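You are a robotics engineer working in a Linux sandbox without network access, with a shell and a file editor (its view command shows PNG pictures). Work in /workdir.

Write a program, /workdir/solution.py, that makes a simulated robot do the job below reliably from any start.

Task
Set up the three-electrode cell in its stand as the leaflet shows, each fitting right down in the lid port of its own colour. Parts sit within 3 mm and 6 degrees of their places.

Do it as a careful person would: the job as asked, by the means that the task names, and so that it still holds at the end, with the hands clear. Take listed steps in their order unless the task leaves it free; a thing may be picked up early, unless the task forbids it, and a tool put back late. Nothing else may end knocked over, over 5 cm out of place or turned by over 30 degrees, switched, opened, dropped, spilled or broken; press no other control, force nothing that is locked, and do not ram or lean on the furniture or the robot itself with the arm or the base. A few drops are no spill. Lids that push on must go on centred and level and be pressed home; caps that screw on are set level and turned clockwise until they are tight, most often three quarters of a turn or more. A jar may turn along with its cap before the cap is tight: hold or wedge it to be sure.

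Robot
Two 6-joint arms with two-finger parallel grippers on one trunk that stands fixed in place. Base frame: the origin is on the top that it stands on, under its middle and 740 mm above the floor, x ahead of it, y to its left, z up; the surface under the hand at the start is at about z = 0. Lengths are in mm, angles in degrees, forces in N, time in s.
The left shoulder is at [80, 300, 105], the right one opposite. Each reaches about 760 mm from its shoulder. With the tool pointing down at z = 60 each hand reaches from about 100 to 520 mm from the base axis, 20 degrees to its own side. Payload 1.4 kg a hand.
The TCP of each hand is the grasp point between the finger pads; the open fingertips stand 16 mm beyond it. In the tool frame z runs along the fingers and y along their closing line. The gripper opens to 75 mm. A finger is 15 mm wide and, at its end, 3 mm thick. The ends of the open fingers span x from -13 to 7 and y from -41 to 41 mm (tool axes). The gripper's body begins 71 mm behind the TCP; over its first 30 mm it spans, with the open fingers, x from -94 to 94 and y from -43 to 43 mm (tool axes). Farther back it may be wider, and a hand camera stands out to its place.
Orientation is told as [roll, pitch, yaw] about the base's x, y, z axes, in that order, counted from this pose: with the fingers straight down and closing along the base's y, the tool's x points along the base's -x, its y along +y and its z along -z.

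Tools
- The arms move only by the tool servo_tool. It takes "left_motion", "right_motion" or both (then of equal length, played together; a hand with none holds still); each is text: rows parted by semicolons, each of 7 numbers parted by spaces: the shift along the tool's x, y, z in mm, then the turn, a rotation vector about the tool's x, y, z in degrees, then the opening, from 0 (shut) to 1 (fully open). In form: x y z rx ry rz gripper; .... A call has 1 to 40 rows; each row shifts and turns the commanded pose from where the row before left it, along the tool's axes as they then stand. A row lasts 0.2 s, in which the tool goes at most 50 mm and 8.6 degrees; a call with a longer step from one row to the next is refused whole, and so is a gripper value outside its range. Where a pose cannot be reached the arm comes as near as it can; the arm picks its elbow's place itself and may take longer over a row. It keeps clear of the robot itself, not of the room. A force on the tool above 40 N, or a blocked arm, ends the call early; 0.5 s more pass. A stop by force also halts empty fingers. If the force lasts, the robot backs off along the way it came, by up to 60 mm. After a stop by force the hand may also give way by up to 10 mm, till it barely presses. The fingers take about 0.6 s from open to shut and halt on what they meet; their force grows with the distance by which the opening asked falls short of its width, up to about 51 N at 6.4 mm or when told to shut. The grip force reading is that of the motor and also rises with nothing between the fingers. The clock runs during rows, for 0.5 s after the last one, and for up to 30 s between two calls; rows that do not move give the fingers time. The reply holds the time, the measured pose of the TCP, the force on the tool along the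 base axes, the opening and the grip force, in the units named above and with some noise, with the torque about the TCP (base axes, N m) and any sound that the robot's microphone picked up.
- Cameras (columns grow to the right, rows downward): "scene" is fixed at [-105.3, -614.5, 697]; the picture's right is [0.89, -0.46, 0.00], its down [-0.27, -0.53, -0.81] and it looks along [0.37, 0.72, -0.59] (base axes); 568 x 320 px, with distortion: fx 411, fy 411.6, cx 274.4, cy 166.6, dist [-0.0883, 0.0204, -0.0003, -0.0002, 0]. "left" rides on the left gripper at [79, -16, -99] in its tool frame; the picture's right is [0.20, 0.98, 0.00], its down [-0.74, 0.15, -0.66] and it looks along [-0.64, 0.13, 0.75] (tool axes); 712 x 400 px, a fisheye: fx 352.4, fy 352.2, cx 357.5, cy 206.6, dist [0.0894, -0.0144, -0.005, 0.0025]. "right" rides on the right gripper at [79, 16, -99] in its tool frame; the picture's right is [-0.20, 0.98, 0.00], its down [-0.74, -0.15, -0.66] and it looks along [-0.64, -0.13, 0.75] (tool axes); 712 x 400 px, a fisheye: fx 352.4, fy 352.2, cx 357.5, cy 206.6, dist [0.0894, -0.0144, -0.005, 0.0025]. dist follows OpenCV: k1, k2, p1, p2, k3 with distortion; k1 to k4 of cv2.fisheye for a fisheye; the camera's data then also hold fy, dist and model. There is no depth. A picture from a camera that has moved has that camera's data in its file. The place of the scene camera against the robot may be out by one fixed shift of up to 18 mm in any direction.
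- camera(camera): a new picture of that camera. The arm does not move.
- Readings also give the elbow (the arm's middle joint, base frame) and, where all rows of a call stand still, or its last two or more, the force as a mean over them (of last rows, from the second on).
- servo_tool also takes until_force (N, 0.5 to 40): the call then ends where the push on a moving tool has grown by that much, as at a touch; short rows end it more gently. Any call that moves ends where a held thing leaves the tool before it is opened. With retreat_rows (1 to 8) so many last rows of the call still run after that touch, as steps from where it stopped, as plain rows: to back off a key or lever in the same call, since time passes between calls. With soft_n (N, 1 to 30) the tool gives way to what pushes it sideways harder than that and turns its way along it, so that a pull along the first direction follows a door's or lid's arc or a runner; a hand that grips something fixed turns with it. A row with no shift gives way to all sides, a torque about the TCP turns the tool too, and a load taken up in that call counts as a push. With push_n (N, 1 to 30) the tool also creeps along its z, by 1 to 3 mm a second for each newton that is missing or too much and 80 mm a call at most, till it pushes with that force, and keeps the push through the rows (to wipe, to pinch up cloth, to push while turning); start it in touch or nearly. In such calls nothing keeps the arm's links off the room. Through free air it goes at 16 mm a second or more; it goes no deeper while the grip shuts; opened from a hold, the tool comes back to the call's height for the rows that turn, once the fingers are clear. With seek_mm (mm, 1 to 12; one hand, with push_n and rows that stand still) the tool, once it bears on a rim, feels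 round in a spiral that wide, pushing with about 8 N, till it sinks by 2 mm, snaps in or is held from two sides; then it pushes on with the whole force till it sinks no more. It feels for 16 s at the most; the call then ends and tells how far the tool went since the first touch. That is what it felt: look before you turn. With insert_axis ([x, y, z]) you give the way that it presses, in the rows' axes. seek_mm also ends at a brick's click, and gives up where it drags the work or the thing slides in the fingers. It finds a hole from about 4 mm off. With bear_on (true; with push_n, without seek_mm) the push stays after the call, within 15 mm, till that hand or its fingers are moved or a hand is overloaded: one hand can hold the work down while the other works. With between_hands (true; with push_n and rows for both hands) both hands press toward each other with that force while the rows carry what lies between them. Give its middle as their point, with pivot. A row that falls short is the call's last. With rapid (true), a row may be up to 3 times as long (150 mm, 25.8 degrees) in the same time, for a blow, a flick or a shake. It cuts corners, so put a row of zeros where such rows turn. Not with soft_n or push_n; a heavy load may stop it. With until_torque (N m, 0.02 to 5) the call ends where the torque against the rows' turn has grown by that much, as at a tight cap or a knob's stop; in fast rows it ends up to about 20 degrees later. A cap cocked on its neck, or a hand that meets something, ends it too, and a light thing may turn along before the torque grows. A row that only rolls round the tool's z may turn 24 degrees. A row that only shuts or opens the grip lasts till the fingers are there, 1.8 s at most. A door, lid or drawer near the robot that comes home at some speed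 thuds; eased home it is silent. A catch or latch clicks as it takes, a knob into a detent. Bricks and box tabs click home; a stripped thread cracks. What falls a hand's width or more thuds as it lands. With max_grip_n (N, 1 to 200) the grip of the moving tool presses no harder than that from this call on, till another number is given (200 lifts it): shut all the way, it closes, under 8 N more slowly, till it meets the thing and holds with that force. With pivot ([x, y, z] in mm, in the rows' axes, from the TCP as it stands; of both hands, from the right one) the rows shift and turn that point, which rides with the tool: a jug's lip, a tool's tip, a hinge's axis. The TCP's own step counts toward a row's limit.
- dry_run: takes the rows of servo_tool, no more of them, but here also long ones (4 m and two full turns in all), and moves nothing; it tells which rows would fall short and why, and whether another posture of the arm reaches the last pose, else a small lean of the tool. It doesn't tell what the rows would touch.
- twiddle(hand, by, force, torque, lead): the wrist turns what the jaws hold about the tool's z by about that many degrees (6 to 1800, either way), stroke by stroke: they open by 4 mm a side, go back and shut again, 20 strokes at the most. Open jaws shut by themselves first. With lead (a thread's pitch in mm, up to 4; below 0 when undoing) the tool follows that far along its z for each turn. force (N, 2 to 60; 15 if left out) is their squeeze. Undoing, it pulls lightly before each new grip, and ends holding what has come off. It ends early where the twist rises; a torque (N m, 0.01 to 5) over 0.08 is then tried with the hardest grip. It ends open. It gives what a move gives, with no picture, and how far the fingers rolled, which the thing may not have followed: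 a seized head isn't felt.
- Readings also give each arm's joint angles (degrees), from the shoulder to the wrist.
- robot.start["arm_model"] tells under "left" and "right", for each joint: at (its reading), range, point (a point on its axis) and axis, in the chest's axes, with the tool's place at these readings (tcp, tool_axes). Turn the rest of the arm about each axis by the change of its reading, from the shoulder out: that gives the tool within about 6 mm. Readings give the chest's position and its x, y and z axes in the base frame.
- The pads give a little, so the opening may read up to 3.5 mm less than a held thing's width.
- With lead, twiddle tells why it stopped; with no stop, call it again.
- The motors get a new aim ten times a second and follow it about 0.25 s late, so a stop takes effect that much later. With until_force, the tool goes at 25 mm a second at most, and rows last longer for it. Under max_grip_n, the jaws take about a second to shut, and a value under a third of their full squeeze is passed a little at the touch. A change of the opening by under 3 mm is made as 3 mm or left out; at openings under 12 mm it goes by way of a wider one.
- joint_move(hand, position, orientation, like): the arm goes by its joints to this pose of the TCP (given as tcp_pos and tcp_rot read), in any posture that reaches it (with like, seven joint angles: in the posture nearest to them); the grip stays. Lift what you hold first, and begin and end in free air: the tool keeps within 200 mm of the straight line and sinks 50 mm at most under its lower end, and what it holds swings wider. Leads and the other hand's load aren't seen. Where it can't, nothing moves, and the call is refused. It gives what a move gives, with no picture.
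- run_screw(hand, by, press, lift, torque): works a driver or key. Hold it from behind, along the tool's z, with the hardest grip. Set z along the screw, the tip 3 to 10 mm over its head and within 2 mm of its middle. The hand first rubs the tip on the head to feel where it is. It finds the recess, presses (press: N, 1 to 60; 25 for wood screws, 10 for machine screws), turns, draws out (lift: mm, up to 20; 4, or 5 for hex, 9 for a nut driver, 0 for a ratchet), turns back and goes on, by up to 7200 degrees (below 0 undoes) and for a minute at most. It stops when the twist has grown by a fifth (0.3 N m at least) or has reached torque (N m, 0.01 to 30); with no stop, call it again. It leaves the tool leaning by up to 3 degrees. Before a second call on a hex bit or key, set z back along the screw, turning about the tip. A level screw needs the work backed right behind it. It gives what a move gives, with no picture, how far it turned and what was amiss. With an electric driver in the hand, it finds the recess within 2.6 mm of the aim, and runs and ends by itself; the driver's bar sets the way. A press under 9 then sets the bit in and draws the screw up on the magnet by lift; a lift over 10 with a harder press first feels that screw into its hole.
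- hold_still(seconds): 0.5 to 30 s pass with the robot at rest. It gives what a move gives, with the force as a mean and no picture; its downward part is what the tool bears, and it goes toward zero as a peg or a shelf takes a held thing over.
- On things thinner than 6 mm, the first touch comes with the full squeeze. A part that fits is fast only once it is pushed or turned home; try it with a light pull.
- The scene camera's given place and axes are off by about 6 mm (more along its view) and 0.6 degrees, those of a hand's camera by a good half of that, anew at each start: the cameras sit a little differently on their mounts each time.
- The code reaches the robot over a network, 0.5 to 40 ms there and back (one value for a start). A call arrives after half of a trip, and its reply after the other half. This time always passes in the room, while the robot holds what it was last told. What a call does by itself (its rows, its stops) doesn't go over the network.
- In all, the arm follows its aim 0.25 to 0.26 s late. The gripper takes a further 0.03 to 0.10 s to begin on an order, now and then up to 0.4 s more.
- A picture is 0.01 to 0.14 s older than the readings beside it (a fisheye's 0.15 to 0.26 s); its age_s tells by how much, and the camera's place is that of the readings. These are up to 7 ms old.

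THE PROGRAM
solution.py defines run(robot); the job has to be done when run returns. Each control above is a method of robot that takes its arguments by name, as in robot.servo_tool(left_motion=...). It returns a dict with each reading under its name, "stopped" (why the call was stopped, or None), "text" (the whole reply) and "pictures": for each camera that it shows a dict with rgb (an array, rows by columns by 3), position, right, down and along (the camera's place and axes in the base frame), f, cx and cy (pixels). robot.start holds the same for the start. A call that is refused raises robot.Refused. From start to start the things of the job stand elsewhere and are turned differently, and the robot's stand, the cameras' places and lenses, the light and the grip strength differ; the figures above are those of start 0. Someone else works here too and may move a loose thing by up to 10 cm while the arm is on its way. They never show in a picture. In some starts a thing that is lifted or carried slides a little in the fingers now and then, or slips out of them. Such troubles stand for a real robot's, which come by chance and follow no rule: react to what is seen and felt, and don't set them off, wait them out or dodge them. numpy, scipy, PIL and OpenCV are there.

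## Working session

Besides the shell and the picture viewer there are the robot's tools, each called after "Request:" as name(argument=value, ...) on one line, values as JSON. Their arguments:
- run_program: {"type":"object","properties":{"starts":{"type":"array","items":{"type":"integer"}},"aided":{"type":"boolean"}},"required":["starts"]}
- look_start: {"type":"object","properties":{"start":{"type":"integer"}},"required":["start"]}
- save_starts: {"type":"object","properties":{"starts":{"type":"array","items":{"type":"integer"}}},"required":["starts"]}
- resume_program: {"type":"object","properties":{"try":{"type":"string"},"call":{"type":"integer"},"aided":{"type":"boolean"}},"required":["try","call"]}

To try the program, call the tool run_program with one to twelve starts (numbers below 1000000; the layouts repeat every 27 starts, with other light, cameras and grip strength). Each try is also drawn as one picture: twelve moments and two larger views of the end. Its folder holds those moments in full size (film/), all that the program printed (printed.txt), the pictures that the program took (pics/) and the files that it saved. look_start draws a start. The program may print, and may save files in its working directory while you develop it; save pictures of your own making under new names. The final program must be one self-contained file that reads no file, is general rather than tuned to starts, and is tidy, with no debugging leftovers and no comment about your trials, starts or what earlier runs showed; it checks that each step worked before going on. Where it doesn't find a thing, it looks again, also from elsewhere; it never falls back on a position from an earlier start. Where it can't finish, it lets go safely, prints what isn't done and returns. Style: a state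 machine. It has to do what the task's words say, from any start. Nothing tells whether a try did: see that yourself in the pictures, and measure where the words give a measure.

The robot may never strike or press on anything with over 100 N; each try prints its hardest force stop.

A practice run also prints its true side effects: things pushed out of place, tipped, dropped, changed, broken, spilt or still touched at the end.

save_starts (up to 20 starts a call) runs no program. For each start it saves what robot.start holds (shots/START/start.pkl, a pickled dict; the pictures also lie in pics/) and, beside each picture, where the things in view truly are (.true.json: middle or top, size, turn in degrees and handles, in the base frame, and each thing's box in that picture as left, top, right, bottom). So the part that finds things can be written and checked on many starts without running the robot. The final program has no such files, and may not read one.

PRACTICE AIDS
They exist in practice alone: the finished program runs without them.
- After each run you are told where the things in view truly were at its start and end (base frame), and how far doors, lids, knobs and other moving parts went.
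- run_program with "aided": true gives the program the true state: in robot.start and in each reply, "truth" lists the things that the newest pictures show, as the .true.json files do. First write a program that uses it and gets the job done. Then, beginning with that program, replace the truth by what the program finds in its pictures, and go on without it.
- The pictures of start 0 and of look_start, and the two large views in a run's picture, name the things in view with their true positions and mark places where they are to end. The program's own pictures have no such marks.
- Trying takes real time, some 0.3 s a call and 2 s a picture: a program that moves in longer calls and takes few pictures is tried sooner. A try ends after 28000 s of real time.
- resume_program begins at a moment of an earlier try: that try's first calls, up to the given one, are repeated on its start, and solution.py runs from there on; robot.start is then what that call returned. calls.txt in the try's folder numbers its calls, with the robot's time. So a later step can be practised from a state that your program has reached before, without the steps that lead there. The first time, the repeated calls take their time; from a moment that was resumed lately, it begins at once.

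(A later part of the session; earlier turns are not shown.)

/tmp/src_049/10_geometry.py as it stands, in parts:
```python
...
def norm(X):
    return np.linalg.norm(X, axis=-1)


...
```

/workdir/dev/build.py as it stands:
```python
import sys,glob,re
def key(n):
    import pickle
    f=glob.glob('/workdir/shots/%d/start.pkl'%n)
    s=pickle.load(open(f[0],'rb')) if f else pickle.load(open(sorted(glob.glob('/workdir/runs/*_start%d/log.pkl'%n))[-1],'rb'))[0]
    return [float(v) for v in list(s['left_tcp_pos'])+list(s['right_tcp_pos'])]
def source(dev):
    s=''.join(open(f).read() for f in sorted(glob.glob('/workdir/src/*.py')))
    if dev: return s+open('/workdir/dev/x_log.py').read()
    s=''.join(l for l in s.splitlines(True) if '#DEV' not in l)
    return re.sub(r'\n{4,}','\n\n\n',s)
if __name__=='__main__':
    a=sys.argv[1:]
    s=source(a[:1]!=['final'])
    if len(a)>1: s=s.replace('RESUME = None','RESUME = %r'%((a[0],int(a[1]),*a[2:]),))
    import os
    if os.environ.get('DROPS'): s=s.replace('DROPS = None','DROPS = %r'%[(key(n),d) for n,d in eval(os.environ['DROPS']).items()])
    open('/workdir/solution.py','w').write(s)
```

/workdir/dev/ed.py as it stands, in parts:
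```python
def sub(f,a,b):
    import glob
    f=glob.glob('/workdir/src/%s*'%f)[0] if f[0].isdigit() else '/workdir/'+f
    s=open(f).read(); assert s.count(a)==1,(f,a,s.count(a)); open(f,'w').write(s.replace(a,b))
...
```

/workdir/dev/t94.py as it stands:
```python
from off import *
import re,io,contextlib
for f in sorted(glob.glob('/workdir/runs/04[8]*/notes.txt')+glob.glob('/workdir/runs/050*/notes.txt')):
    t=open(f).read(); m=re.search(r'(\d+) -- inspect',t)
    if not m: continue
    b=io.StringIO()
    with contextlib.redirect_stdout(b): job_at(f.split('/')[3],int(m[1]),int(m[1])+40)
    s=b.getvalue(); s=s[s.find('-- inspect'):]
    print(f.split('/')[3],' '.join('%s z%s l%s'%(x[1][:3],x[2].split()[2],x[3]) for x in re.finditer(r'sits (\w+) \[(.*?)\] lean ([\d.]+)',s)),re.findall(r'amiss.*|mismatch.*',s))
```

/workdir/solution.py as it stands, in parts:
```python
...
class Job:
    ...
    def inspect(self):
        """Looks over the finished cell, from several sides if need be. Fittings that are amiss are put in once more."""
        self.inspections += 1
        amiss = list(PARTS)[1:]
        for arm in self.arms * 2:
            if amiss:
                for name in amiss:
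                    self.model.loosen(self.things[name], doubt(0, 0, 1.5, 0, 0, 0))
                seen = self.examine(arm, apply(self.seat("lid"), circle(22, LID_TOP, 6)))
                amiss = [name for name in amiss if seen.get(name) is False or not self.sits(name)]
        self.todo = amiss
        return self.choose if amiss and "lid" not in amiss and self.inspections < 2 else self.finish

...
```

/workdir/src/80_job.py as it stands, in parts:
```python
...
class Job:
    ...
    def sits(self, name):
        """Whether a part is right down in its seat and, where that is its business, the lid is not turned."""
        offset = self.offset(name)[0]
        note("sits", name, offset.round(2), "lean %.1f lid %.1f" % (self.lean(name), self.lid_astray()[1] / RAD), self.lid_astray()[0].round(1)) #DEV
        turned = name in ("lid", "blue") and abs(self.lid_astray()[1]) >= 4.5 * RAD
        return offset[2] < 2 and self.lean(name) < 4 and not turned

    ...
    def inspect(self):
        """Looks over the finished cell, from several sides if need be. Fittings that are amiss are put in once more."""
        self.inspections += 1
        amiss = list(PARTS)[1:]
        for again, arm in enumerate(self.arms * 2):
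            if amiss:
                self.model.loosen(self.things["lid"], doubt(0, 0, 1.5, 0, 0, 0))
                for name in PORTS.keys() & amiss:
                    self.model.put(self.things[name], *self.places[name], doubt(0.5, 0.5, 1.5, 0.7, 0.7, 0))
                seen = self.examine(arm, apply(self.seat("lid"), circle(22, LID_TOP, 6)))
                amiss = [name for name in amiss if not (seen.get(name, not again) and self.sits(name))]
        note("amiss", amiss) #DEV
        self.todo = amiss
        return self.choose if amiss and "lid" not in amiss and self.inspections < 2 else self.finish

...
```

View /tmp/m.png

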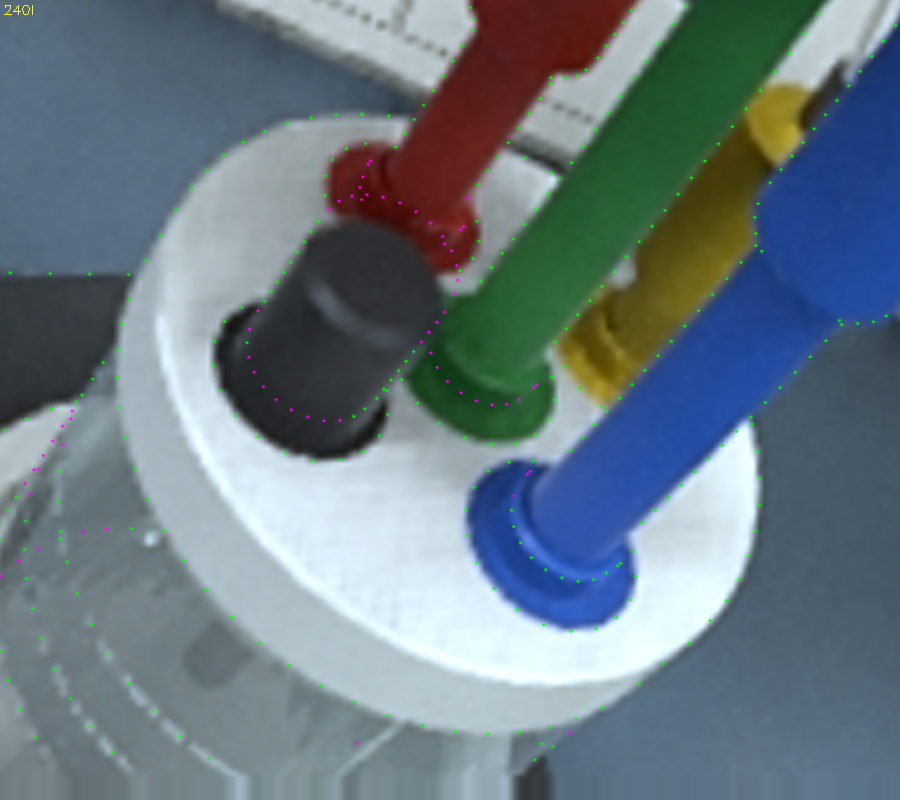

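```bash
cd /workdir && python3 - <<'E'
import sys; sys.path.insert(0,'dev')
from ed import *
sub('80','for again, arm in enumerate(self.arms * 2):','for arm in self.arms * 2:')
sub('80','if not (seen.get(name, not again) and self.sits(name))]','if seen.get(name) is False or not self.sits(name)]')
E
cd dev && python3 t94.py | cut -c1-200; cd .. ; diff -r /tmp/src_049 src; cat src/70_plan.py
```

```text
048_start6021 lid z-1.15 l0.4 yel z0. l0.0 red z0.84 l0.5 blu z1.47 l3.0 gre z1.43 l0.8 bla z0. l0.0 ['amiss []']
048_start6023 lid z-0.85 l0.2 bla z-1.02 l0.4 yel z0.19 l0.3 red z0.03 l0.1 blu z0.63 l0.3 gre z0.68 l0.4 ['amiss []']
048_start6025 lid z0.07 l0.4 bla z-1.04 l0.3 yel z0.72 l0.4 red z0.34 l0.4 blu z0. l0.0 gre z0.35 l0.4 ['amiss []']
048_start6027 lid z0.3 l0.2 bla z-0.44 l0.1 yel z0.62 l0.1 red z0.5 l0.1 blu z0.71 l0.2 gre z0.37 l0.2 ['amiss []', 'mismatch 216 camera servo_tool']
048_start6028 lid z0.15 l0.4 bla z-0.97 l0.1 yel z0.11 l0.6 red z0. l0.0 blu z0.53 l0.4 gre z0.15 l0.3 ['amiss []']
048_start6031 lid z-0.85 l0.4 bla z0. l0.0 yel z0.34 l0.4 red z0.42 l0.3 blu z0.66 l0.4 gre z0.75 l0.2 ['amiss []']
048_start6032 lid z0.17 l0.5 bla z0. l0.0 yel z0.12 l0.1 red z0.46 l0.3 blu z0.45 l0.3 gre z0.52 l0.3 ['amiss []']
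048_start6034 lid z-0.42 l0.3 bla z-0.38 l0.2 yel z0.21 l0.3 red z0.26 l0.6 blu z1.33 l1.2 gre z0.87 l0.7 ['amiss []']
048_start6037 lid z-0.16 l0.5 yel z0. l0.0 red z0.03 l0.4 blu z0.41 l0.1 gre z0.11 l0.4 bla z-0.9 l0.1 ['amiss []']
048_start6040 lid z-0.66 l0.2 bla z0. l0.0 yel z1.19 l0.2 red z0.32 l0.0 blu z0.5 l0.3 gre z0.42 l0.3 ['amiss []']
048_start6041 lid z-0.67 l0.4 bla z-0.84 l0.3 yel z0.44 l0.5 red z1.04 l0.6 blu z-0. l0.0 gre z0.93 l0.7 ['amiss []']
050_start7010 lid z-0.58 l0.3 bla z-1.08 l0.4 yel z0.14 l0.3 red z0.81 l0.5 blu z0. l0.0 gre z0.91 l0.5 ['amiss []']
diff -r /tmp/src_049/80_job.py src/80_job.py
532,533c532,534
<                 for name in amiss:
<                     self.model.loosen(self.things[name], doubt(0, 0, 1.5, 0, 0, 0))
---
>                 self.model.loosen(self.things["lid"], doubt(0, 0, 1.5, 0, 0, 0))
>                 for name in PORTS.keys() & amiss:
>                     self.model.put(self.things[name], *self.places[name], doubt(0.5, 0.5, 1.5, 0.7, 0.7, 0))


# ---------------------------------------------------------------- choosing grips and viewpoints

class Part:
    """How a part is handled: what it goes into, where, and how deep; its grips, best first, each as a height on its
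    axis and that point's x and z in the tool frame, and those for when it lies on its side; its width there, the jaws'
    openings for taking it and for letting go, their force, and the tilt of the hand that suits it."""

    def __init__(self, parent, seat, depth, grips, side_grips, width, openings, force, tilt):
        self.parent, self.seat, self.depth, self.grips, self.side_grips = parent, shift(seat), depth, grips, side_grips
        self.width, self.openings, self.force, self.tilt = width, openings, force, tilt


def fitting_part(name):
    top = HEAD_TOP[name]
    grips, opening = ([(10, 1, 11)], 22) if name == "black" else ([(top - 9, -1, 10), (top - 7, 4, 13)], 19)
    side_grips = [(top - 4, x, 12.5) for x in (0.5, -3, 4)]
    return Part("lid", (*PORTS[name], LID_TOP), SHAFT[name], grips, side_grips, 12, (26, opening), 40, 20)


PARTS = dict(cell=Part("stand", (0, 0, 15.2), 19.8, [(46, -1, 0)], [(46, -1, 0), (35, -1, 10), (58, -1, 10)],
                       57, (OPEN, OPEN), 25, 22),
             lid=Part("cell", (0, 0, 59.9), 9.4, [(14.5, -1, 10)], [], 59, (OPEN, OPEN), 35, 20),
             **{name: fitting_part(name) for name in PORTS})
BACK_OFF = 60  # How far a hand stands back from the lid before and after it is passed on.


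def stand_off(name):
    """How far the open hand must rise from its grip to be well clear of the part."""
    return SHAPES[name].blocks[-1][-1] - PARTS[name].grips[0][0] + 38


def tip_of(name):
    """The middle of the end of a part that goes in first, in the part's frame."""
    return np.array([0, 0, -SHAFT.get(name, 0)], float)


def balls_of(name):
    """A part as balls (x, y, z, radius) in its own frame."""
    if name in PORTS:
        top = HEAD_TOP[name]
        return np.array([(0, 0, z, 3) for z in np.arange(3 - SHAFT[name], top + 6, 6)]
                        + [(0, 0, z, 6) for z in (6, top - 6)], float)
    _, _, _, r, top = SHAPES[name].blocks[0]
    points = np.vstack([circle(r - 6, z, 10) for z in np.linspace(6, top - 6, 3 if top > 30 else 2)])
    return np.c_[points, np.full(len(points), 6)]


class Planner:
    """Works out free postures and ways from the model."""

    def __init__(self, robot, model, eyes):
        self.robot, self.model, self.eyes, self.things = robot, model, eyes, model.things
        self.areas, self.tried = [], []
        self.free = np.vstack([np.c_[arm.balls(arm.true_frames(arm.q), self.body(arm))] for arm in model.arms])

    def open_up(self, a, b):
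        """Lets the hands go low between two places."""
        (x, y), way = (a[:2] + b[:2]) / 2, b[:2] - a[:2]
        self.areas = [(x, y, np.arctan2(way[1], way[0]), norm(way) / 2, 0, 190, 999)]

    def body(self, arm, width=None, load=None):
        """The balls that ride with an arm's tool, with those of the thing it holds or of a load (name, pose)."""
        balls = [arm.hand_balls(arm.width if width is None else width)]
        held = [(n, inv(arm.hand()) @ self.model.pose(self.things[n])) for n in self.model.children(arm)]
        for name, M in held if load is None else load:
            b = balls_of(name)
            balls.append(np.c_[apply(M, b[:, :3]), b[:, 3]])
        return np.vstack(balls)

    def walls(self):
        """Where the wall behind the leaflet may run at worst, as lines (normal x, normal y, distance): it faces about
        the leaflet's way, and it leaves room for the leaflet and for the arms as they stood at first."""
        if self.things["leaflet"].lost:
            return np.array([[1, 0, 700.0]])
        W = self.model.pose(self.things["leaflet"])
        angles = np.clip(yaw_of(W) / RAD + np.linspace(65, 115, 5), -45, 45) * RAD
        normals = np.c_[np.cos(angles), np.sin(angles)]
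        free = np.vstack([self.free, np.c_[apply(W, [(-230, 194, 0), (230, 194, 0)]), [0, 0]]])
        return np.c_[normals, (free[:, :2] @ normals.T + free[:, 3:]).max(0) + 30]

    def room(self, arm, body=None, others=None, but=None, floor=None):
        """The room around an arm, with the other arm in the given postures, without the thing but, and with the
        things of the floor apart."""
        blocks = self.model.blocks([t for t in self.things.values() if t is not but and t not in (floor or [])])
        if self.things["leaflet"].local is None:
            blocks.append((740, 0, 0, 300, 900, 0, 300))
        balls = [np.c_[arm.other.balls(arm.other.true_frames(q), self.body(arm.other))]
                 for q in ([arm.other.q] if others is None else others)]
        return Room(arm, blocks, self.walls(), np.vstack([np.zeros((0, 4))] + balls),
                    self.body(arm) if body is None else body, self.areas,
                    floor and self.model.blocks(filter(None, floor)))

    def rate(self, arm, name, hands, in_hand, under, opening):
        """How good each of the hand's poses is for taking a part out of its place or putting it there, and how far
        above it the part is clear."""
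        part, thing = PARTS[name], self.things[name]
        rises = max(part.depth + RUN_UP + 8, stand_off(name)) + np.arange(0, 100, 20)
        poses = shift(np.outer(np.r_[0, rises[0] / 2, rises], UP)) @ hands[:, None]
        merit, rise = np.full(len(hands), -np.inf), np.zeros(len(hands))
        ok = arm.spare(arm.ik(poses[:, :3])).min(1) > -3
        q = arm.solve(poses[ok])
        spare = np.minimum.accumulate(arm.spare(q), 1)[:, 2:]
        ok[ok], q, spare = spare[:, 0] > 2, q[spare[:, 0] > 2], spare[spare[:, 0] > 2]
        if ok.any():
            empty = self.room(arm, self.body(arm, opening, []), [], thing, [under])
            laden = self.room(arm, self.body(arm, part.width, [(name, in_hand)]), [], thing)
            clear = np.where(spare > 2, laden.clearance(q[:, 2:].reshape(-1, 6)).reshape(len(q), -1), -99)
            top = np.arange(len(q)), np.argmax(np.minimum(clear, 22), 1)
            gap = np.min([empty.clearance(q[:, 0]), empty.clearance(q[:, 1]),
                          np.minimum.accumulate(clear, 1)[top] + 3], 0)
            ease = 0.3 * np.minimum(spare[top], 12) - np.abs(q[:, 0, 4:]) @ [0.04, 0.02] / RAD
            ease -= 0.02 * np.maximum(norm(hands[ok, :3, 3] - arm.base) - 420, 0)
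            ease -= 100 * np.maximum(np.abs(hands[ok, 2, 1]) - 0.06, 0)  # Only level jaws pass a part from above.
            if under is thing.parent:
                points = apply(hands[ok] @ in_hand, circle(part.width / 2, part.grips[0][0] - 4, 4)).reshape(-1, 3)
                eyes = np.repeat((hands[ok] @ arm.mount)[:, :3, 3] + stand_off(name) * UP, 4, 0)
                ease -= 12 * (1 - self.eyes.unhidden(eyes, points, thing).reshape(-1, 4).mean(1))
            roomy = 1.5 * np.minimum(gap, 10) + 0.6 * np.minimum(clear[top], 22)
            merit[ok] = np.where(gap > 1.5, roomy + ease, -np.inf)
            rise[ok] = rises[top[1]]
        return merit, rise

    def grip(self, name, W, under, local):
        """For taking a part from the pose W to a seat on the thing under: the best arm, the part's pose in its hand,
        the height of the grip, and how far to lift it; or None. It shuns poses of the hand that were tried before."""
        if name == "lid" and lying(W):
            return self.overturned_grip(W)
        part, thing, best = PARTS[name], self.things[name], (-np.inf,)
        seat, yaws = self.model.pose(under) @ local, turn(2, np.arange(0, 360, 7.5) * RAD)
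        self.open_up(W[:3, 3], seat[:3, 3])
        options = [(0.15 * abs(tilt - part.tilt) + 4 * k, tilt, *grip)
                   for tilt in range(-4, 61, 8) for k, grip in enumerate(part.grips)]
        if lying(W):
            tilts = range(round(lean_of(W) / RAD) - 54, 109, 6)
            options = [(0.1 * tilt + 2 * (side < 0) + 3 * k, side * tilt, *grip)
                       for tilt in tilts for side in (1, -1) for k, grip in enumerate(part.side_grips)]
        for cost, tilt, height, x, z in sorted(options):
            for arm in self.model.arms:
                if best[0] > 58 - cost:
                    break
                holds = shift([x, 0, z]) @ inv(yaws @ hand_pose([0, 0, height], 0, tilt * RAD))
                put, _ = self.rate(arm, name, seat @ inv(holds), holds[0], under, part.openings[1])
                if put.max() + 32 - cost > best[0]:
                    hands = W @ inv(holds)
                    take, rise = self.rate(arm, name, hands, holds[0], thing.parent, part.openings[0])
                    merit = take + (put if name == "lid" and under else put.max()) - cost
                    merit -= sum(8 * np.maximum(1 - norm(unsmall(inv(T) @ hands)[:, 3:]), 0) for T in self.tried)
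                    k = np.argmax(merit)
                    best = max(best, (merit[k], arm, holds[k], height, rise[k]), key=lambda option: option[0])
        return best[1:] or None

    def overturned_grip(self, W):
        """A grip for just picking up the lid when it lies upside down: that of an upright lid with its rim there."""
        flip = shift(26 * UP) @ turn(0, np.pi)
        grip = None if lying(W @ flip) else self.grip("lid", W @ flip, None, W @ flip)
        return grip and (grip[0], grip[1] @ flip, flip[2, 3] - grip[2], grip[3])

    def handover(self, giver, n=6000):
        """For passing the lid on with the hands face to face, the jaws crossed and the taker's camera looking down: the
        giver's posture, and the lid's pose in the taker's hand."""
        taker, held = giver.other, inv(giver.hand()) @ self.model.pose(self.things["lid"])
        side, (height, x, z) = np.sign(taker.base[1]), PARTS["lid"].grips[0]
        hands = (shift(RNG.uniform([230, 20, 220], [450, 100, 340], (n, 3)) * [1, side, 1])
                 @ turn(2, side * RNG.uniform(50, 130, n) * RAD) @ turn(1, RNG.uniform(60, 120, n) * RAD)
                 @ turn(2, RNG.uniform(-np.pi, np.pi, n)))
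        crossed = turn(2, np.arctan2(held[1, 1], held[1, 0]) + np.pi * RNG.integers(0, 2, n))
        holds = shift([x, 0, z]) @ inv(crossed @ hand_pose([0, 0, height], 0, 15 * RAD))
        takes, waits = (hands @ held @ shift(back * UP) @ inv(holds) for back in (0, BACK_OFF))
        merit = 50 * unit((waits @ taker.mount - hands)[:, :3, 3])[:, 2] - 12
        for arm, poses in (giver, hands), (giver, hands @ shift(-BACK_OFF * UP)), (taker, takes), (taker, waits):
            q = arm.solve(poses)
            merit = np.min([merit, arm.spare(q), self.room(arm, others=[]).clearance(q) - 10], 0)
        if merit.max() < 4:
            raise Trouble("there is no room to pass the lid on")
        return giver.solve(hands[np.argmax(merit)]), holds[np.argmax(merit)]

    def free_spot(self, name, seat):
        """A bare place on the table near a part's seat that is handy both for the seat's arm and for the part's."""
        thing = self.things[name]
        here = self.model.pose(thing)[:3, 3]
        spots = seat[:3, 3] * [1, 1, 0] + RNG.uniform([-260, -260, 0], [260, 260, 0], (300, 3))
        merit = np.minimum(block_gaps(self.model.blocks(set(self.things.values()) - {thing}), spots), 110)
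        merit -= 0.1 * norm(spots - seat[:3, 3]) + np.maximum(190 - norm(spots), 0) + np.maximum(spots[:, 0] - 400, 0)
        for place in seat[:3, 3], here:
            arm = min(self.model.arms, key=lambda a: norm(a.base - place))
            merit -= np.maximum(np.abs(norm(spots - arm.base) - 300) - 80, 0)
        return upright(*spots[np.argmax(merit)], yaw_of(seat))

    def setting(self, arm, name, seat, under):
        """The best way to turn a held part over its seat, or None, and from how far above to come."""
        angles = np.arange(-180, 180, 4) if name != "lid" or under is None else np.zeros(1)
        yaws = turn(2, angles * RAD)
        hold = inv(arm.hand()) @ self.model.pose(self.things[name])
        merit, rise = self.rate(arm, name, seat @ yaws @ inv(hold), hold, under, PARTS[name].openings[1])
        merit -= 0.08 * np.abs(angles) * (name == "lid")
        return yaws[np.argmax(merit)] if np.isfinite(merit.max()) else None, rise[np.argmax(merit)]

    def viewpoints(self, arm, room, targets, distance, elevation, n=6000):
        """Free postures, out of n random ones, that aim the camera near one of the targets, with the camera's poses."""
        target = targets[RNG.integers(0, len(targets), n)]
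        away = target - arm.base
        eye = (shift(target) @ turn(2, np.arctan2(away[:, 1], away[:, 0]) + RNG.normal(0, 55 * RAD, n))
               @ turn(1, (90 + RNG.uniform(*elevation, n)) * RAD) @ shift(np.outer(-RNG.uniform(*distance, n), UP))
               @ turn(2, (90 + RNG.uniform(-130, 130, n)) * RAD)
               @ turn(0, RNG.uniform(-22, 22, n) * RAD) @ turn(1, RNG.uniform(-38, 38, n) * RAD))
        hands = eye @ inv(arm.lens_seat())
        q = arm.solve(hands[arm.spare(arm.ik(hands)) > 0][:n // 6])
        q = q[arm.spare(q) > 4]
        q = q[room.clearance(q) > 28]
        return q, arm.hand(q) @ arm.lens_seat()

    def lens(self, arm):
        return Lens(self.robot.start["pictures"][arm.side], arm)

    def overviews(self, arm, weights, fallen):
        """Postures for looking over the table, best first, with how much of the weighted places each one shows."""
        spots = self.eyes.spots
        targets = spots[RNG.choice(len(spots), 200, p=weights / weights.sum())]
        q, eyes = self.viewpoints(arm, self.room(arm), targets, (260, 380 if fallen else 480), (35 + 20 * fallen, 85))
        worth = self.eyes.covers(self.lens(arm), eyes, fallen) @ weights / (1 + effort(q - arm.q) / 6)
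        return [(worth[k], q[k]) for k in np.argsort(-worth)[:5]]

    def label_views(self, arm):
        """Postures, best first, from which one of the stand's long sides is legible."""
        W, lens = self.model.pose(self.things["stand"]), self.lens(arm)
        sides = apply(W, [(0, -55, 8), (0, 55, 8)])
        q, eyes = self.viewpoints(arm, self.room(arm), sides, (140, 330), (20, 70), 24000)
        legible = np.array([self.eyes.long_side(arm, lens, eye, W)[1] for eye in eyes])
        whole = lens.shows(eyes, apply(W, mirrored([(70, 55, 8)])), 12, 480).mean(1)
        order = np.argsort(0.05 * effort(q - arm.q) - np.minimum(legible, 1.5) - 0.5 * whole)
        return q[order[legible[order] > 0.3][:5]]

    def closeups(self, arm, postures, points, spread, but):
        """Postures, best first, that show the points against a plain ground and past the other arm, which will be in
        the given postures, and do most to pin down a place that has the covariance spread."""
        q, eyes = self.viewpoints(arm, self.room(arm, others=postures), points.mean(0)[None], (130, 400), (15, 50))
        shown = self.lens(arm).shows(eyes, points, 20, 480).all(1)
        q, eyes = q[shown], eyes[shown, :3, 3]
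        sight = points[0] - eyes
        across = np.eye(3) - unit(sight)[:, :, None] * unit(sight)[:, None]
        after = np.linalg.inv(np.linalg.inv(spread) + across / (0.0013 * norm(sight)[:, None, None]) ** 2)
        cost = np.sqrt(after[:, 0, 0] + after[:, 1, 1]) + 0.0015 * norm(sight) + 0.08 * effort(q - arm.q)
        eyes, points = np.repeat(eyes, len(points), 0), np.tile(points, (len(q), 1))
        hidden = arm.other.hides(postures[1], points, eyes) | ~self.eyes.unhidden(eyes, points, but)
        behind = points[:, None] + unit(points - eyes)[:, None] * np.arange(40, 600, 20)[:, None]
        clutter = self.model.blocks([thing for thing in self.things.values() if thing.root().name != "stand"])
        busy = ((block_gaps(clutter, behind) < 8) & (behind[..., 2] > 0)).any(1) | (behind[:, -1, 2] > 0)
        return q[np.argsort(cost + (3 * hidden + 1.5 * busy).reshape(len(q), -1).mean(1))[:5]] if len(q) else q
```

```bash
cd /workdir && python3 dev/build.py final && python3 -m py_compile solution.py && awk 'length>120{print FILENAME": "FNR": "length}' solution.py; grep -nE "DEV|DROPS|RESUME|note\(" solution.py | head; diff /tmp/final_049.py solution.py; md5sum solution.py; cp solution.py /tmp/final_051.py; rm -rf /tmp/src_051; cp -r src /tmp/src_051
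```

```text
2225,2226c2225,2227
<                 for name in amiss:
<                     self.model.loosen(self.things[name], doubt(0, 0, 1.5, 0, 0, 0))
---
>                 self.model.loosen(self.things["lid"], doubt(0, 0, 1.5, 0, 0, 0))
>                 for name in PORTS.keys() & amiss:
>                     self.model.put(self.things[name], *self.places[name], doubt(0.5, 0.5, 1.5, 0.7, 0.7, 0))
21a469d0742a74afcb28393a34eae98b  solution.py
```

Request:
run_program(starts=[7992,7994,7996,7998,7999,8000,8001,8002,8004,8005,8007,8009])

```text
start 7992: the program ran to its end; ended at 505 s after 225 calls; force stops 0; side effects: none; picture: runs/051_start7992/film.png
truly, at the start (base frame, mm): cell stand middle [293.0, 167.0, 18.0], turned -149.0 degrees; glass cell middle [370.0, 338.0, 35.0], turned 109.0 degrees; cell lid middle [352.0, 427.0, 10.0], turned 163.0 degrees; port stopper middle [137.0, -91.0, 77.0], turned -93.0 degrees; gas tube middle [134.0, -171.0, 66.0], turned -93.0 degrees; counter electrode middle [141.0, -11.0, 73.0], turned -93.0 degrees; reference electrode middle [136.0, -131.0, 80.0], turned -93.0 degrees; working electrode middle [139.0, -51.0, 87.0], turned -93.0 degrees; leaflet middle [536.0, 200.0, 133.0], turned -90.0 degrees; cap middle [610.0, -310.0, 129.0], turned -80.0 degrees; lab bottle middle [610.0, -310.0, 68.0], turned -80.0 degrees; conical flask middle [610.0, -430.0, 73.0], turned -90.0 degrees; electrode holder middle [137.0, -91.0, 39.0], turned -93.0 degrees; box of nitrile gloves middle [610.0, 650.0, 33.0], turned -86.0 degrees
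truly, at the end (base frame, mm): cell stand middle [293.0, 167.0, 18.0], turned -149.0 degrees; glass cell middle [293.0, 167.0, 50.0], turned 85.0 degrees; cell lid middle [293.0, 167.0, 85.0], turned -147.0 degrees; port stopper middle [284.0, 182.0, 94.0], turned -31.0 degrees; gas tube middle [302.0, 152.0, 83.0], turned -35.0 degrees; counter electrode middle [308.0, 177.0, 90.0], turned -41.0 degrees; reference electrode middle [279.0, 158.0, 97.0], turned -46.0 degrees; working electrode middle [293.0, 167.0, 104.0], turned -15.0 degrees; electrode holder middle [137.0, -91.0, 39.0], turned -93.0 degrees; leaflet middle [536.0, 200.0, 133.0], turned -90.0 degrees; cap middle [610.0, -310.0, 129.0], turned -80.0 degrees; conical flask middle [610.0, -430.0, 73.0], turned -90.0 degrees; lab bottle middle [610.0, -310.0, 68.0], turned -80.0 degrees
The cell is set up.

start 7994: the program ran to its end; ended at 486 s after 232 calls; force stops 0; side effects: none; picture: runs/051_start7994/film.png
truly, at the start (base frame, mm): cell stand middle [230.0, 159.0, 18.0], turned 130.0 degrees; glass cell middle [234.0, 329.0, 35.0], turned -68.0 degrees; cell lid middle [366.0, 405.0, 10.0], turned -14.0 degrees; port stopper middle [143.0, -88.0, 77.0], turned -71.0 degrees; gas tube middle [169.0, -164.0, 66.0], turned -71.0 degrees; counter electrode middle [117.0, -13.0, 73.0], turned -71.0 degrees; reference electrode middle [156.0, -126.0, 80.0], turned -71.0 degrees; working electrode middle [130.0, -51.0, 87.0], turned -71.0 degrees; cap middle [610.0, -310.0, 129.0], turned -80.0 degrees; lab bottle middle [610.0, -310.0, 68.0], turned -80.0 degrees; leaflet middle [560.0, 115.0, 133.0], turned -96.0 degrees; conical flask middle [610.0, -430.0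, 73.0], turned -90.0 degrees; electrode holder middle [143.0, -88.0, 39.0], turned -71.0 degrees; box of nitrile gloves middle [610.0, 650.0, 33.0], turned -86.0 degrees
truly, at the end (base frame, mm): cell stand middle [230.0, 159.0, 18.0], turned 130.0 degrees; glass cell middle [231.0, 159.0, 50.0], turned -134.0 degrees; cell lid middle [231.0, 159.0, 85.0], turned 130.0 degrees; port stopper middle [245.0, 170.0, 94.0], turned -42.0 degrees; gas tube middle [218.0, 148.0, 83.0], turned -51.0 degrees; counter electrode middle [243.0, 146.0, 90.0], turned -15.0 degrees; reference electrode middle [220.0, 173.0, 97.0], turned -27.0 degrees; working electrode middle [232.0, 159.0, 104.0], turned -39.0 degrees; electrode holder middle [143.0, -88.0, 39.0], turned -71.0 degrees; cap middle [610.0, -310.0, 129.0], turned -80.0 degrees; conical flask middle [610.0, -430.0, 73.0], turned -90.0 degrees; lab bottle middle [610.0, -310.0, 68.0], turned -80.0 degrees; leaflet middle [560.0, 115.0, 133.0], turned -96.0 degrees
The cell is set up.

start 7996: the program ran to its end; ended at 506 s after 231 calls; force stops 0; side effects: none; picture: runs/051_start7996/film.png
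truly, at the start (base frame, mm): cell stand middle [331.0, -220.0, 18.0], turned -84.0 degrees; glass cell middle [291.0, -36.0, 35.0], turned -31.0 degrees; cell lid middle [175.0, -35.0, 10.0], turned 12.0 degrees; port stopper middle [247.0, -461.0, 77.0], turned -72.0 degrees; gas tube middle [271.0, -537.0, 66.0], turned -72.0 degrees; counter electrode middle [222.0, -385.0, 73.0], turned -72.0 degrees; reference electrode middle [259.0, -499.0, 80.0], turned -72.0 degrees; working electrode middle [235.0, -423.0, 87.0], turned -72.0 degrees; electrode holder middle [247.0, -461.0, 39.0], turned -72.0 degrees; box of nitrile gloves middle [660.0, 300.0, 33.0], turned -86.0 degrees
truly, at the end (base frame, mm): cell stand middle [331.0, -220.0, 18.0], turned -84.0 degrees; glass cell middle [331.0, -221.0, 50.0], turned -64.0 degrees; cell lid middle [332.0, -220.0, 85.0], turned -83.0 degrees; port stopper middle [314.0, -222.0, 94.0], turned 29.0 degrees; gas tube middle [349.0, -218.0, 83.0], turned 29.0 degrees; counter electrode middle [330.0, -203.0, 90.0], turned -42.0 degrees; reference electrode middle [334.0, -238.0, 97.0], turned -16.0 degrees; working electrode middle [332.0, -221.0, 104.0], turned -26.0 degrees; electrode holder middle [247.0, -461.0, 39.0], turned -72.0 degrees
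The cell is set up.

start 7998: the program ran to its end; ended at 489 s after 209 calls; force stops 0; side effects: none; picture: runs/051_start7998/film.png
truly, at the start (base frame, mm): cell stand middle [303.0, -306.0, 18.0], turned 170.0 degrees; glass cell middle [159.0, -112.0, 35.0], turned -131.0 degrees; cell lid middle [333.0, -32.0, 10.0], turned 141.0 degrees; port stopper middle [242.0, -563.0, 77.0], turned -128.0 degrees; gas tube middle [193.0, -626.0, 66.0], turned -128.0 degrees; counter electrode middle [292.0, -500.0, 73.0], turned -128.0 degrees; reference electrode middle [217.0, -594.0, 80.0], turned -128.0 degrees; working electrode middle [267.0, -531.0, 87.0], turned -128.0 degrees; leaflet middle [533.0, -415.0, 133.0], turned -99.0 degrees; box of nitrile gloves middle [660.0, 200.0, 33.0], turned -86.0 degrees; electrode holder middle [242.0, -563.0, 39.0], turned -128.0 degrees
truly, at the end (base frame, mm): cell stand middle [303.0, -306.0, 18.0], turned 170.0 degrees; glass cell middle [303.0, -307.0, 50.0], turned -175.0 degrees; cell lid middle [303.0, -307.0, 85.0], turned 169.0 degrees; port stopper middle [306.0, -290.0, 94.0], turned 10.0 degrees; gas tube middle [300.0, -324.0, 83.0], turned -109.0 degrees; counter electrode middle [320.0, -311.0, 90.0], turned -52.0 degrees; reference electrode middle [286.0, -304.0, 97.0], turned -71.0 degrees; working electrode middle [303.0, -307.0, 104.0], turned -92.0 degrees; electrode holder middle [242.0, -563.0, 39.0], turned -128.0 degrees; leaflet middle [533.0, -415.0, 133.0], turned -99.0 degrees
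The cell is set up.

start 7999: the program ran to its end; ended at 511 s after 220 calls; force stops 0; side effects: none; picture: runs/051_start7999/film.png
truly, at the start (base frame, mm): cell stand middle [248.0, -237.0, 18.0], turned 152.0 degrees; glass cell middle [204.0, -101.0, 35.0], turned -117.0 degrees; cell lid middle [490.0, -58.0, 10.0], turned 36.0 degrees; port stopper middle [263.0, -487.0, 77.0], turned -122.0 degrees; gas tube middle [220.0, -555.0, 66.0], turned -122.0 degrees; counter electrode middle [306.0, -420.0, 73.0], turned -122.0 degrees; reference electrode middle [241.0, -521.0, 80.0], turned -122.0 degrees; working electrode middle [284.0, -454.0, 87.0], turned -122.0 degrees; electrode holder middle [263.0, -487.0, 39.0], turned -122.0 degrees; box of nitrile gloves middle [660.0, 200.0, 33.0], turned -86.0 degrees
truly, at the end (base frame, mm): cell stand middle [248.0, -237.0, 18.0], turned 152.0 degrees; glass cell middle [248.0, -237.0, 50.0], turned -165.0 degrees; cell lid middle [249.0, -237.0, 85.0], turned 151.0 degrees; port stopper middle [258.0, -222.0, 94.0], turned 28.0 degrees; gas tube middle [241.0, -252.0, 83.0], turned -85.0 degrees; counter electrode middle [265.0, -246.0, 90.0], turned -55.0 degrees; reference electrode middle [234.0, -228.0, 97.0], turned -55.0 degrees; working electrode middle [249.0, -237.0, 104.0], turned -89.0 degrees; electrode holder middle [263.0, -487.0, 39.0], turned -122.0 degrees; leaflet middle [558.0, -369.0, 133.0], turned -84.0 degrees
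The cell is set up.

start 8000: the program ran to its end; ended at 485 s after 211 calls; force stops 0; side effects: none; picture: runs/051_start8000/film.png
truly, at the start (base frame, mm): cell stand middle [253.0, -212.0, 18.0], turned 144.0 degrees; glass cell middle [413.0, -270.0, 35.0], turned -48.0 degrees; cell lid middle [170.0, -62.0, 10.0], turned -178.0 degrees; port stopper middle [181.0, -468.0, 77.0], turned -91.0 degrees; gas tube middle [180.0, -548.0, 66.0], turned -91.0 degrees; counter electrode middle [182.0, -388.0, 73.0], turned -91.0 degrees; reference electrode middle [181.0, -508.0, 80.0], turned -91.0 degrees; working electrode middle [182.0, -428.0, 87.0], turned -91.0 degrees; leaflet middle [587.0, -379.0, 133.0], turned -93.0 degrees; box of nitrile gloves middle [660.0, 200.0, 33.0], turned -86.0 degrees; electrode holder middle [181.0, -468.0, 39.0], turned -91.0 degrees
truly, at the end (base frame, mm): cell stand middle [253.0, -212.0, 18.0], turned 144.0 degrees; glass cell middle [253.0, -212.0, 50.0], turned -43.0 degrees; cell lid middle [254.0, -212.0, 85.0], turned 144.0 degrees; port stopper middle [264.0, -199.0, 94.0], turned 36.0 degrees; gas tube middle [243.0, -226.0, 83.0], turned 31.0 degrees; counter electrode middle [268.0, -223.0, 90.0], turned -9.0 degrees; reference electrode middle [240.0, -202.0, 97.0], turned 4.0 degrees; working electrode middle [254.0, -213.0, 104.0], turned -48.0 degrees; electrode holder middle [181.0, -468.0, 39.0], turned -91.0 degrees; leaflet middle [587.0, -379.0, 133.0], turned -93.0 degrees
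The cell is set up.

start 8001: the program ran to its end; ended at 597 s after 260 calls; force stops 0; side effects: none; picture: runs/051_start8001/film.png
truly, at the start (base frame, mm): cell stand middle [236.0, 209.0, 18.0], turned -27.0 degrees; glass cell middle [171.0, 343.0, 35.0], turned 77.0 degrees; cell lid middle [195.0, 533.0, 10.0], turned 35.0 degrees; port stopper middle [186.0, -30.0, 77.0], turned -59.0 degrees; gas tube middle [227.0, -98.0, 66.0], turned -59.0 degrees; counter electrode middle [144.0, 38.0, 73.0], turned -59.0 degrees; reference electrode middle [206.0, -64.0, 80.0], turned -59.0 degrees; working electrode middle [165.0, 4.0, 87.0], turned -59.0 degrees; leaflet middle [601.0, 108.0, 133.0], turned -110.0 degrees; lab bottle middle [660.0, -260.0, 68.0], turned -80.0 degrees; conical flask middle [660.0, -380.0, 73.0], turned -90.0 degrees; electrode holder middle [186.0, -30.0, 39.0], turned -59.0 degrees
truly, at the end (base frame, mm): cell stand middle [236.0, 209.0, 18.0], turned -27.0 degrees; glass cell middle [237.0, 208.0, 50.0], turned -10.0 degrees; cell lid middle [236.0, 209.0, 85.0], turned -26.0 degrees; port stopper middle [229.0, 194.0, 94.0], turned -40.0 degrees; gas tube middle [244.0, 225.0, 83.0], turned -29.0 degrees; counter electrode middle [221.0, 216.0, 90.0], turned 14.0 degrees; reference electrode middle [252.0, 201.0, 97.0], turned -18.0 degrees; working electrode middle [237.0, 209.0, 104.0], turned -22.0 degrees; electrode holder middle [186.0, -30.0, 39.0], turned -59.0 degrees; cap middle [660.0, -260.0, 129.0], turned -80.0 degrees
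Setback: the lid is not where it was.
Setback: the green did not go in.
The cell is set up.

start 8002: the program ran to its end; ended at 465 s after 214 calls; force stops 0; side effects: none; picture: runs/051_start8002/film.png
truly, at the start (base frame, mm): cell stand middle [298.0, -299.0, 18.0], turned 19.0 degrees; glass cell middle [177.0, -153.0, 35.0], turned -120.0 degrees; cell lid middle [266.0, -27.0, 10.0], turned -1.0 degrees; port stopper middle [245.0, -514.0, 77.0], turned -69.0 degrees; gas tube middle [273.0, -589.0, 66.0], turned -69.0 degrees; counter electrode middle [216.0, -439.0, 73.0], turned -69.0 degrees; reference electrode middle [259.0, -552.0, 80.0], turned -69.0 degrees; working electrode middle [231.0, -477.0, 87.0], turned -69.0 degrees; leaflet middle [572.0, -410.0, 133.0], turned -71.0 degrees; electrode holder middle [245.0, -514.0, 39.0], turned -69.0 degrees; box of nitrile gloves middle [660.0, 200.0, 33.0], turned -86.0 degrees
truly, at the end (base frame, mm): cell stand middle [298.0, -299.0, 18.0], turned 19.0 degrees; glass cell middle [299.0, -299.0, 50.0], turned -152.0 degrees; cell lid middle [298.0, -299.0, 85.0], turned 19.0 degrees; port stopper middle [304.0, -316.0, 94.0], turned 5.0 degrees; gas tube middle [292.0, -283.0, 83.0], turned 12.0 degrees; counter electrode middle [282.0, -305.0, 90.0], turned 7.0 degrees; reference electrode middle [315.0, -294.0, 97.0], turned -16.0 degrees; working electrode middle [299.0, -299.0, 104.0], turned -4.0 degrees; electrode holder middle [245.0, -514.0, 39.0], turned -69.0 degrees; leaflet middle [572.0, -410.0, 133.0], turned -71.0 degrees
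The cell is set up.

start 8004: the program ran to its end; ended at 568 s after 251 calls; force stops 0; side effects: none; picture: runs/051_start8004/film.png
truly, at the start (base frame, mm): cell stand middle [284.0, -316.0, 18.0], turned 19.0 degrees; glass cell middle [280.0, -172.0, 35.0], turned 152.0 degrees; cell lid middle [178.0, -59.0, 10.0], turned -80.0 degrees; port stopper middle [291.0, -552.0, 77.0], turned -73.0 degrees; gas tube middle [315.0, -628.0, 66.0], turned -73.0 degrees; counter electrode middle [269.0, -475.0, 73.0], turned -73.0 degrees; reference electrode middle [303.0, -590.0, 80.0], turned -73.0 degrees; working electrode middle [281.0, -514.0, 87.0], turned -74.0 degrees; electrode holder middle [292.0, -552.0, 39.0], turned -73.0 degrees; box of nitrile gloves middle [660.0, 200.0, 33.0], turned -86.0 degrees
truly, at the end (base frame, mm): cell stand middle [284.0, -316.0, 18.0], turned 19.0 degrees; glass cell middle [285.0, -316.0, 50.0], turned 117.0 degrees; cell lid middle [286.0, -316.0, 85.0], turned 18.0 degrees; port stopper middle [291.0, -332.0, 94.0], turned -2.0 degrees; gas tube middle [280.0, -300.0, 83.0], turned 6.0 degrees; counter electrode middle [269.0, -322.0, 90.0], turned -59.0 degrees; reference electrode middle [303.0, -310.0, 97.0], turned -25.0 degrees; working electrode middle [286.0, -316.0, 104.0], turned -15.0 degrees; electrode holder middle [292.0, -552.0, 39.0], turned -73.0 degrees; leaflet middle [592.0, -392.0, 133.0], turned -100.0 degrees
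Setback: the green did not go in.
The cell is set up.

start 8005: the program ran to its end; ended at 625 s after 293 calls; force stops 0; side effects: none; picture: runs/051_start8005/film.png
truly, at the start (base frame, mm): cell stand middle [134.0, 118.0, 18.0], turned 85.0 degrees; glass cell middle [261.0, 232.0, 35.0], turned 68.0 degrees; cell lid middle [353.0, 397.0, 10.0], turned -122.0 degrees; port stopper middle [257.0, -119.0, 77.0], turned -111.0 degrees; gas tube middle [229.0, -194.0, 66.0], turned -111.0 degrees; counter electrode middle [286.0, -45.0, 73.0], turned -111.0 degrees; reference electrode middle [243.0, -157.0, 80.0], turned -111.0 degrees; working electrode middle [272.0, -82.0, 87.0], turned -111.0 degrees; electrode holder middle [257.0, -119.0, 39.0], turned -111.0 degrees; leaflet middle [580.0, 96.0, 133.0], turned -108.0 degrees; cap middle [660.0, -360.0, 129.0], turned -80.0 degrees; lab bottle middle [660.0, -360.0, 68.0], turned -80.0 degrees; conical flask middle [660.0, -480.0, 73.0], turned -90.0 degrees; box of nitrile gloves middle [660.0, 600.0, 33.0], turned -86.0 degrees
truly, at the end (base frame, mm): cell stand middle [134.0, 118.0, 18.0], turned 85.0 degrees; glass cell middle [135.0, 119.0, 50.0], turned 26.0 degrees; cell lid middle [134.0, 119.0, 85.0], turned 85.0 degrees; port stopper middle [151.0, 118.0, 94.0], turned -77.0 degrees; gas tube middle [117.0, 121.0, 83.0], turned -87.0 degrees; counter electrode middle [133.0, 102.0, 90.0], turned -83.0 degrees; reference electrode middle [136.0, 137.0, 97.0], turned -114.0 degrees; working electrode middle [134.0, 119.0, 104.0], turned -71.0 degrees; electrode holder middle [257.0, -119.0, 39.0], turned -111.0 degrees; cap middle [660.0, -360.0, 129.0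], turned -80.0 degrees; lab bottle middle [660.0, -360.0, 68.0], turned -80.0 degrees; leaflet middle [580.0, 96.0, 133.0], turned -108.0 degrees
Setback: the red did not go in.
Setback: the red did not go in.
Setback: the green did not go in.
The cell is set up.

start 8007: the program ran to its end; ended at 493 s after 225 calls; force stops 0; side effects: none; picture: runs/051_start8007/film.png
truly, at the start (base frame, mm): cell stand middle [201.0, 155.0, 18.0], turned 81.0 degrees; glass cell middle [296.0, 309.0, 35.0], turned 119.0 degrees; cell lid middle [273.0, 414.0, 10.0], turned 169.0 degrees; port stopper middle [174.0, -115.0, 77.0], turned -77.0 degrees; gas tube middle [192.0, -193.0, 66.0], turned -77.0 degrees; counter electrode middle [155.0, -38.0, 73.0], turned -77.0 degrees; reference electrode middle [183.0, -154.0, 80.0], turned -77.0 degrees; working electrode middle [164.0, -77.0, 87.0], turned -77.0 degrees; leaflet middle [520.0, 207.0, 133.0], turned -84.0 degrees; cap middle [610.0, -310.0, 129.0], turned -80.0 degrees; lab bottle middle [610.0, -310.0, 68.0], turned -80.0 degrees; conical flask middle [610.0, -430.0, 73.0], turned -90.0 degrees; electrode holder middle [174.0, -115.0, 39.0], turned -77.0 degrees; box of nitrile gloves middle [610.0, 650.0, 33.0], turned -86.0 degrees
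truly, at the end (base frame, mm): cell stand middle [201.0, 155.0, 18.0], turned 81.0 degrees; glass cell middle [201.0, 155.0, 50.0], turned 86.0 degrees; cell lid middle [201.0, 156.0, 85.0], turned 82.0 degrees; port stopper middle [218.0, 153.0, 94.0], turned -47.0 degrees; gas tube middle [183.0, 158.0, 83.0], turned -82.0 degrees; counter electrode middle [198.0, 139.0, 90.0], turned -54.0 degrees; reference electrode middle [203.0, 173.0, 97.0], turned -38.0 degrees; working electrode middle [200.0, 156.0, 104.0], turned -87.0 degrees; electrode holder middle [174.0, -115.0, 39.0], turned -77.0 degrees; leaflet middle [520.0, 207.0, 133.0], turned -84.0 degrees; cap middle [610.0, -310.0, 129.0], turned -80.0 degrees; conical flask middle [610.0, -430.0, 73.0], turned -90.0 degrees; lab bottle middle [610.0, -310.0, 68.0], turned -80.0 degrees
Setback: the blue did not go in.
The cell is set up.

start 8009: the program ran to its end; ended at 540 s after 247 calls; force stops 0; side effects: none; picture: runs/051_start8009/film.png
truly, at the start (base frame, mm): cell stand middle [225.0, -234.0, 18.0], turned -57.0 degrees; glass cell middle [202.0, -50.0, 35.0], turned -111.0 degrees; cell lid middle [313.0, -67.0, 10.0], turned -12.0 degrees; gas tube middle [291.0, -539.0, 66.0], turned -90.0 degrees; counter electrode middle [292.0, -379.0, 73.0], turned -90.0 degrees; reference electrode middle [291.0, -499.0, 80.0], turned -90.0 degrees; working electrode middle [292.0, -419.0, 87.0], turned -90.0 degrees; electrode holder middle [291.0, -459.0, 39.0], turned -90.0 degrees; box of nitrile gloves middle [610.0, 250.0, 33.0], turned -86.0 degrees; leaflet middle [467.0, -371.0, 133.0], turned -92.0 degrees
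truly, at the end (base frame, mm): cell stand middle [225.0, -234.0, 18.0], turned -57.0 degrees; glass cell middle [226.0, -234.0, 50.0], turned -169.0 degrees; cell lid middle [226.0, -235.0, 85.0], turned -59.0 degrees; port stopper middle [211.0, -244.0, 94.0], turned 17.0 degrees; gas tube middle [241.0, -225.0, 83.0], turned 30.0 degrees; counter electrode middle [217.0, -220.0, 90.0], turned -26.0 degrees; reference electrode middle [236.0, -250.0, 97.0], turned -33.0 degrees; working electrode middle [226.0, -235.0, 104.0], turned -46.0 degrees; electrode holder middle [291.0, -459.0, 39.0], turned -90.0 degrees; leaflet middle [467.0, -371.0, 133.0], turned -92.0 degrees; box of nitrile gloves middle [610.0, 250.0, 33.0], turned -86.0 degrees
Setback: the green did not go in.
The cell is set up.
```

```bash
cd /workdir && python3 - <<'E'
import numpy as np
# stand xy, yaw; cell; lid xy, yaw; black, yellow, red, blue, green
R={7992:[(293,167),-149,(293,167),(293,167),-147,(284,182),(302,152),(308,177),(279,158),(293,167)],
7994:[(230,159),130,(231,159),(231,159),130,(245,170),(218,148),(243,146),(220,173),(232,159)],
7996:[(331,-220),-84,(331,-221),(332,-220),-83,(314,-222),(349,-218),(330,-203),(334,-238),(332,-221)],
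7998:[(303,-306),170,(303,-307),(303,-307),169,(306,-290),(300,-324),(320,-311),(286,-304),(303,-307)],
7999:[(248,-237),152,(248,-237),(249,-237),151,(258,-222),(241,-252),(265,-246),(234,-228),(249,-237)],
8000:[(253,-212),144,(253,-212),(254,-212),144,(264,-199),(243,-226),(268,-223),(240,-202),(254,-213)],
8001:[(236,209),-27,(237,208),(236,209),-26,(229,194),(244,225),(221,216),(252,201),(237,209)],
8002:[(298,-299),19,(299,-299),(298,-299),19,(304,-316),(292,-283),(282,-305),(315,-294),(299,-299)],
8004:[(284,-316),19,(285,-316),(286,-316),18,(291,-332),(280,-300),(269,-322),(303,-310),(286,-316)],
8005:[(134,118),85,(135,119),(134,119),85,(151,118),(117,121),(133,102),(136,137),(134,119)],
8007:[(201,155),81,(201,155),(201,156),82,(218,153),(183,158),(198,139),(203,173),(200,156)],
8009:[(225,-234),-57,(226,-234),(226,-235),-59,(211,-244),(241,-225),(217,-220),(236,-250),(226,-235)]}
P=np.array([(0,0),(0,0),(0,-17.5),(0,17.5),(-17.5,0),(17.5,0),(0,0)])
for k,(s,y,c,l,ly,*f) in R.items():
    a=np.radians(y); M=np.array([[np.cos(a),-np.sin(a)],[np.sin(a),np.cos(a)]])
    e=np.linalg.norm(np.array([c,l,*f])-s-P@M.T,axis=1); print(k,e.round(1),'max %.1f'%e.max(),'lid turn',ly-y)
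E
```

```text
7992 [0. 0. 0. 0. 1. 1. 0.] max 1.0 lid turn 2
7994 [1.  1.  1.6 1.4 1.8 1.4 2. ] max 2.0 lid turn 0
7996 [1.  1.  0.4 0.6 0.9 1.3 1.4] max 1.4 lid turn 1
7998 [1.  1.  1.2 0.8 2.  1.1 1. ] max 2.0 lid turn -1
7999 [0.  1.  1.8 1.3 1.7 1.6 1. ] max 1.8 lid turn -1
8000 [0.  1.  1.4 0.3 1.1 1.2 1.4] max 1.4 lid turn 0
8001 [1.4 0.  1.1 0.4 1.1 0.4 1. ] max 1.4 lid turn 1
8002 [1.  0.  0.5 0.6 0.6 0.8 1. ] max 1.0 lid turn 0
8004 [1.  2.  1.4 1.8 1.6 2.5 2. ] max 2.5 lid turn -1
8005 [1.4 1.  1.6 1.5 1.5 1.6 1. ] max 1.6 lid turn 0
8007 [0.  1.  0.8 0.8 1.3 1.  1.4] max 1.4 lid turn 1
8009 [1.  1.4 0.8 1.4 1.7 2.  1.4] max 2.0 lid turn -2
```

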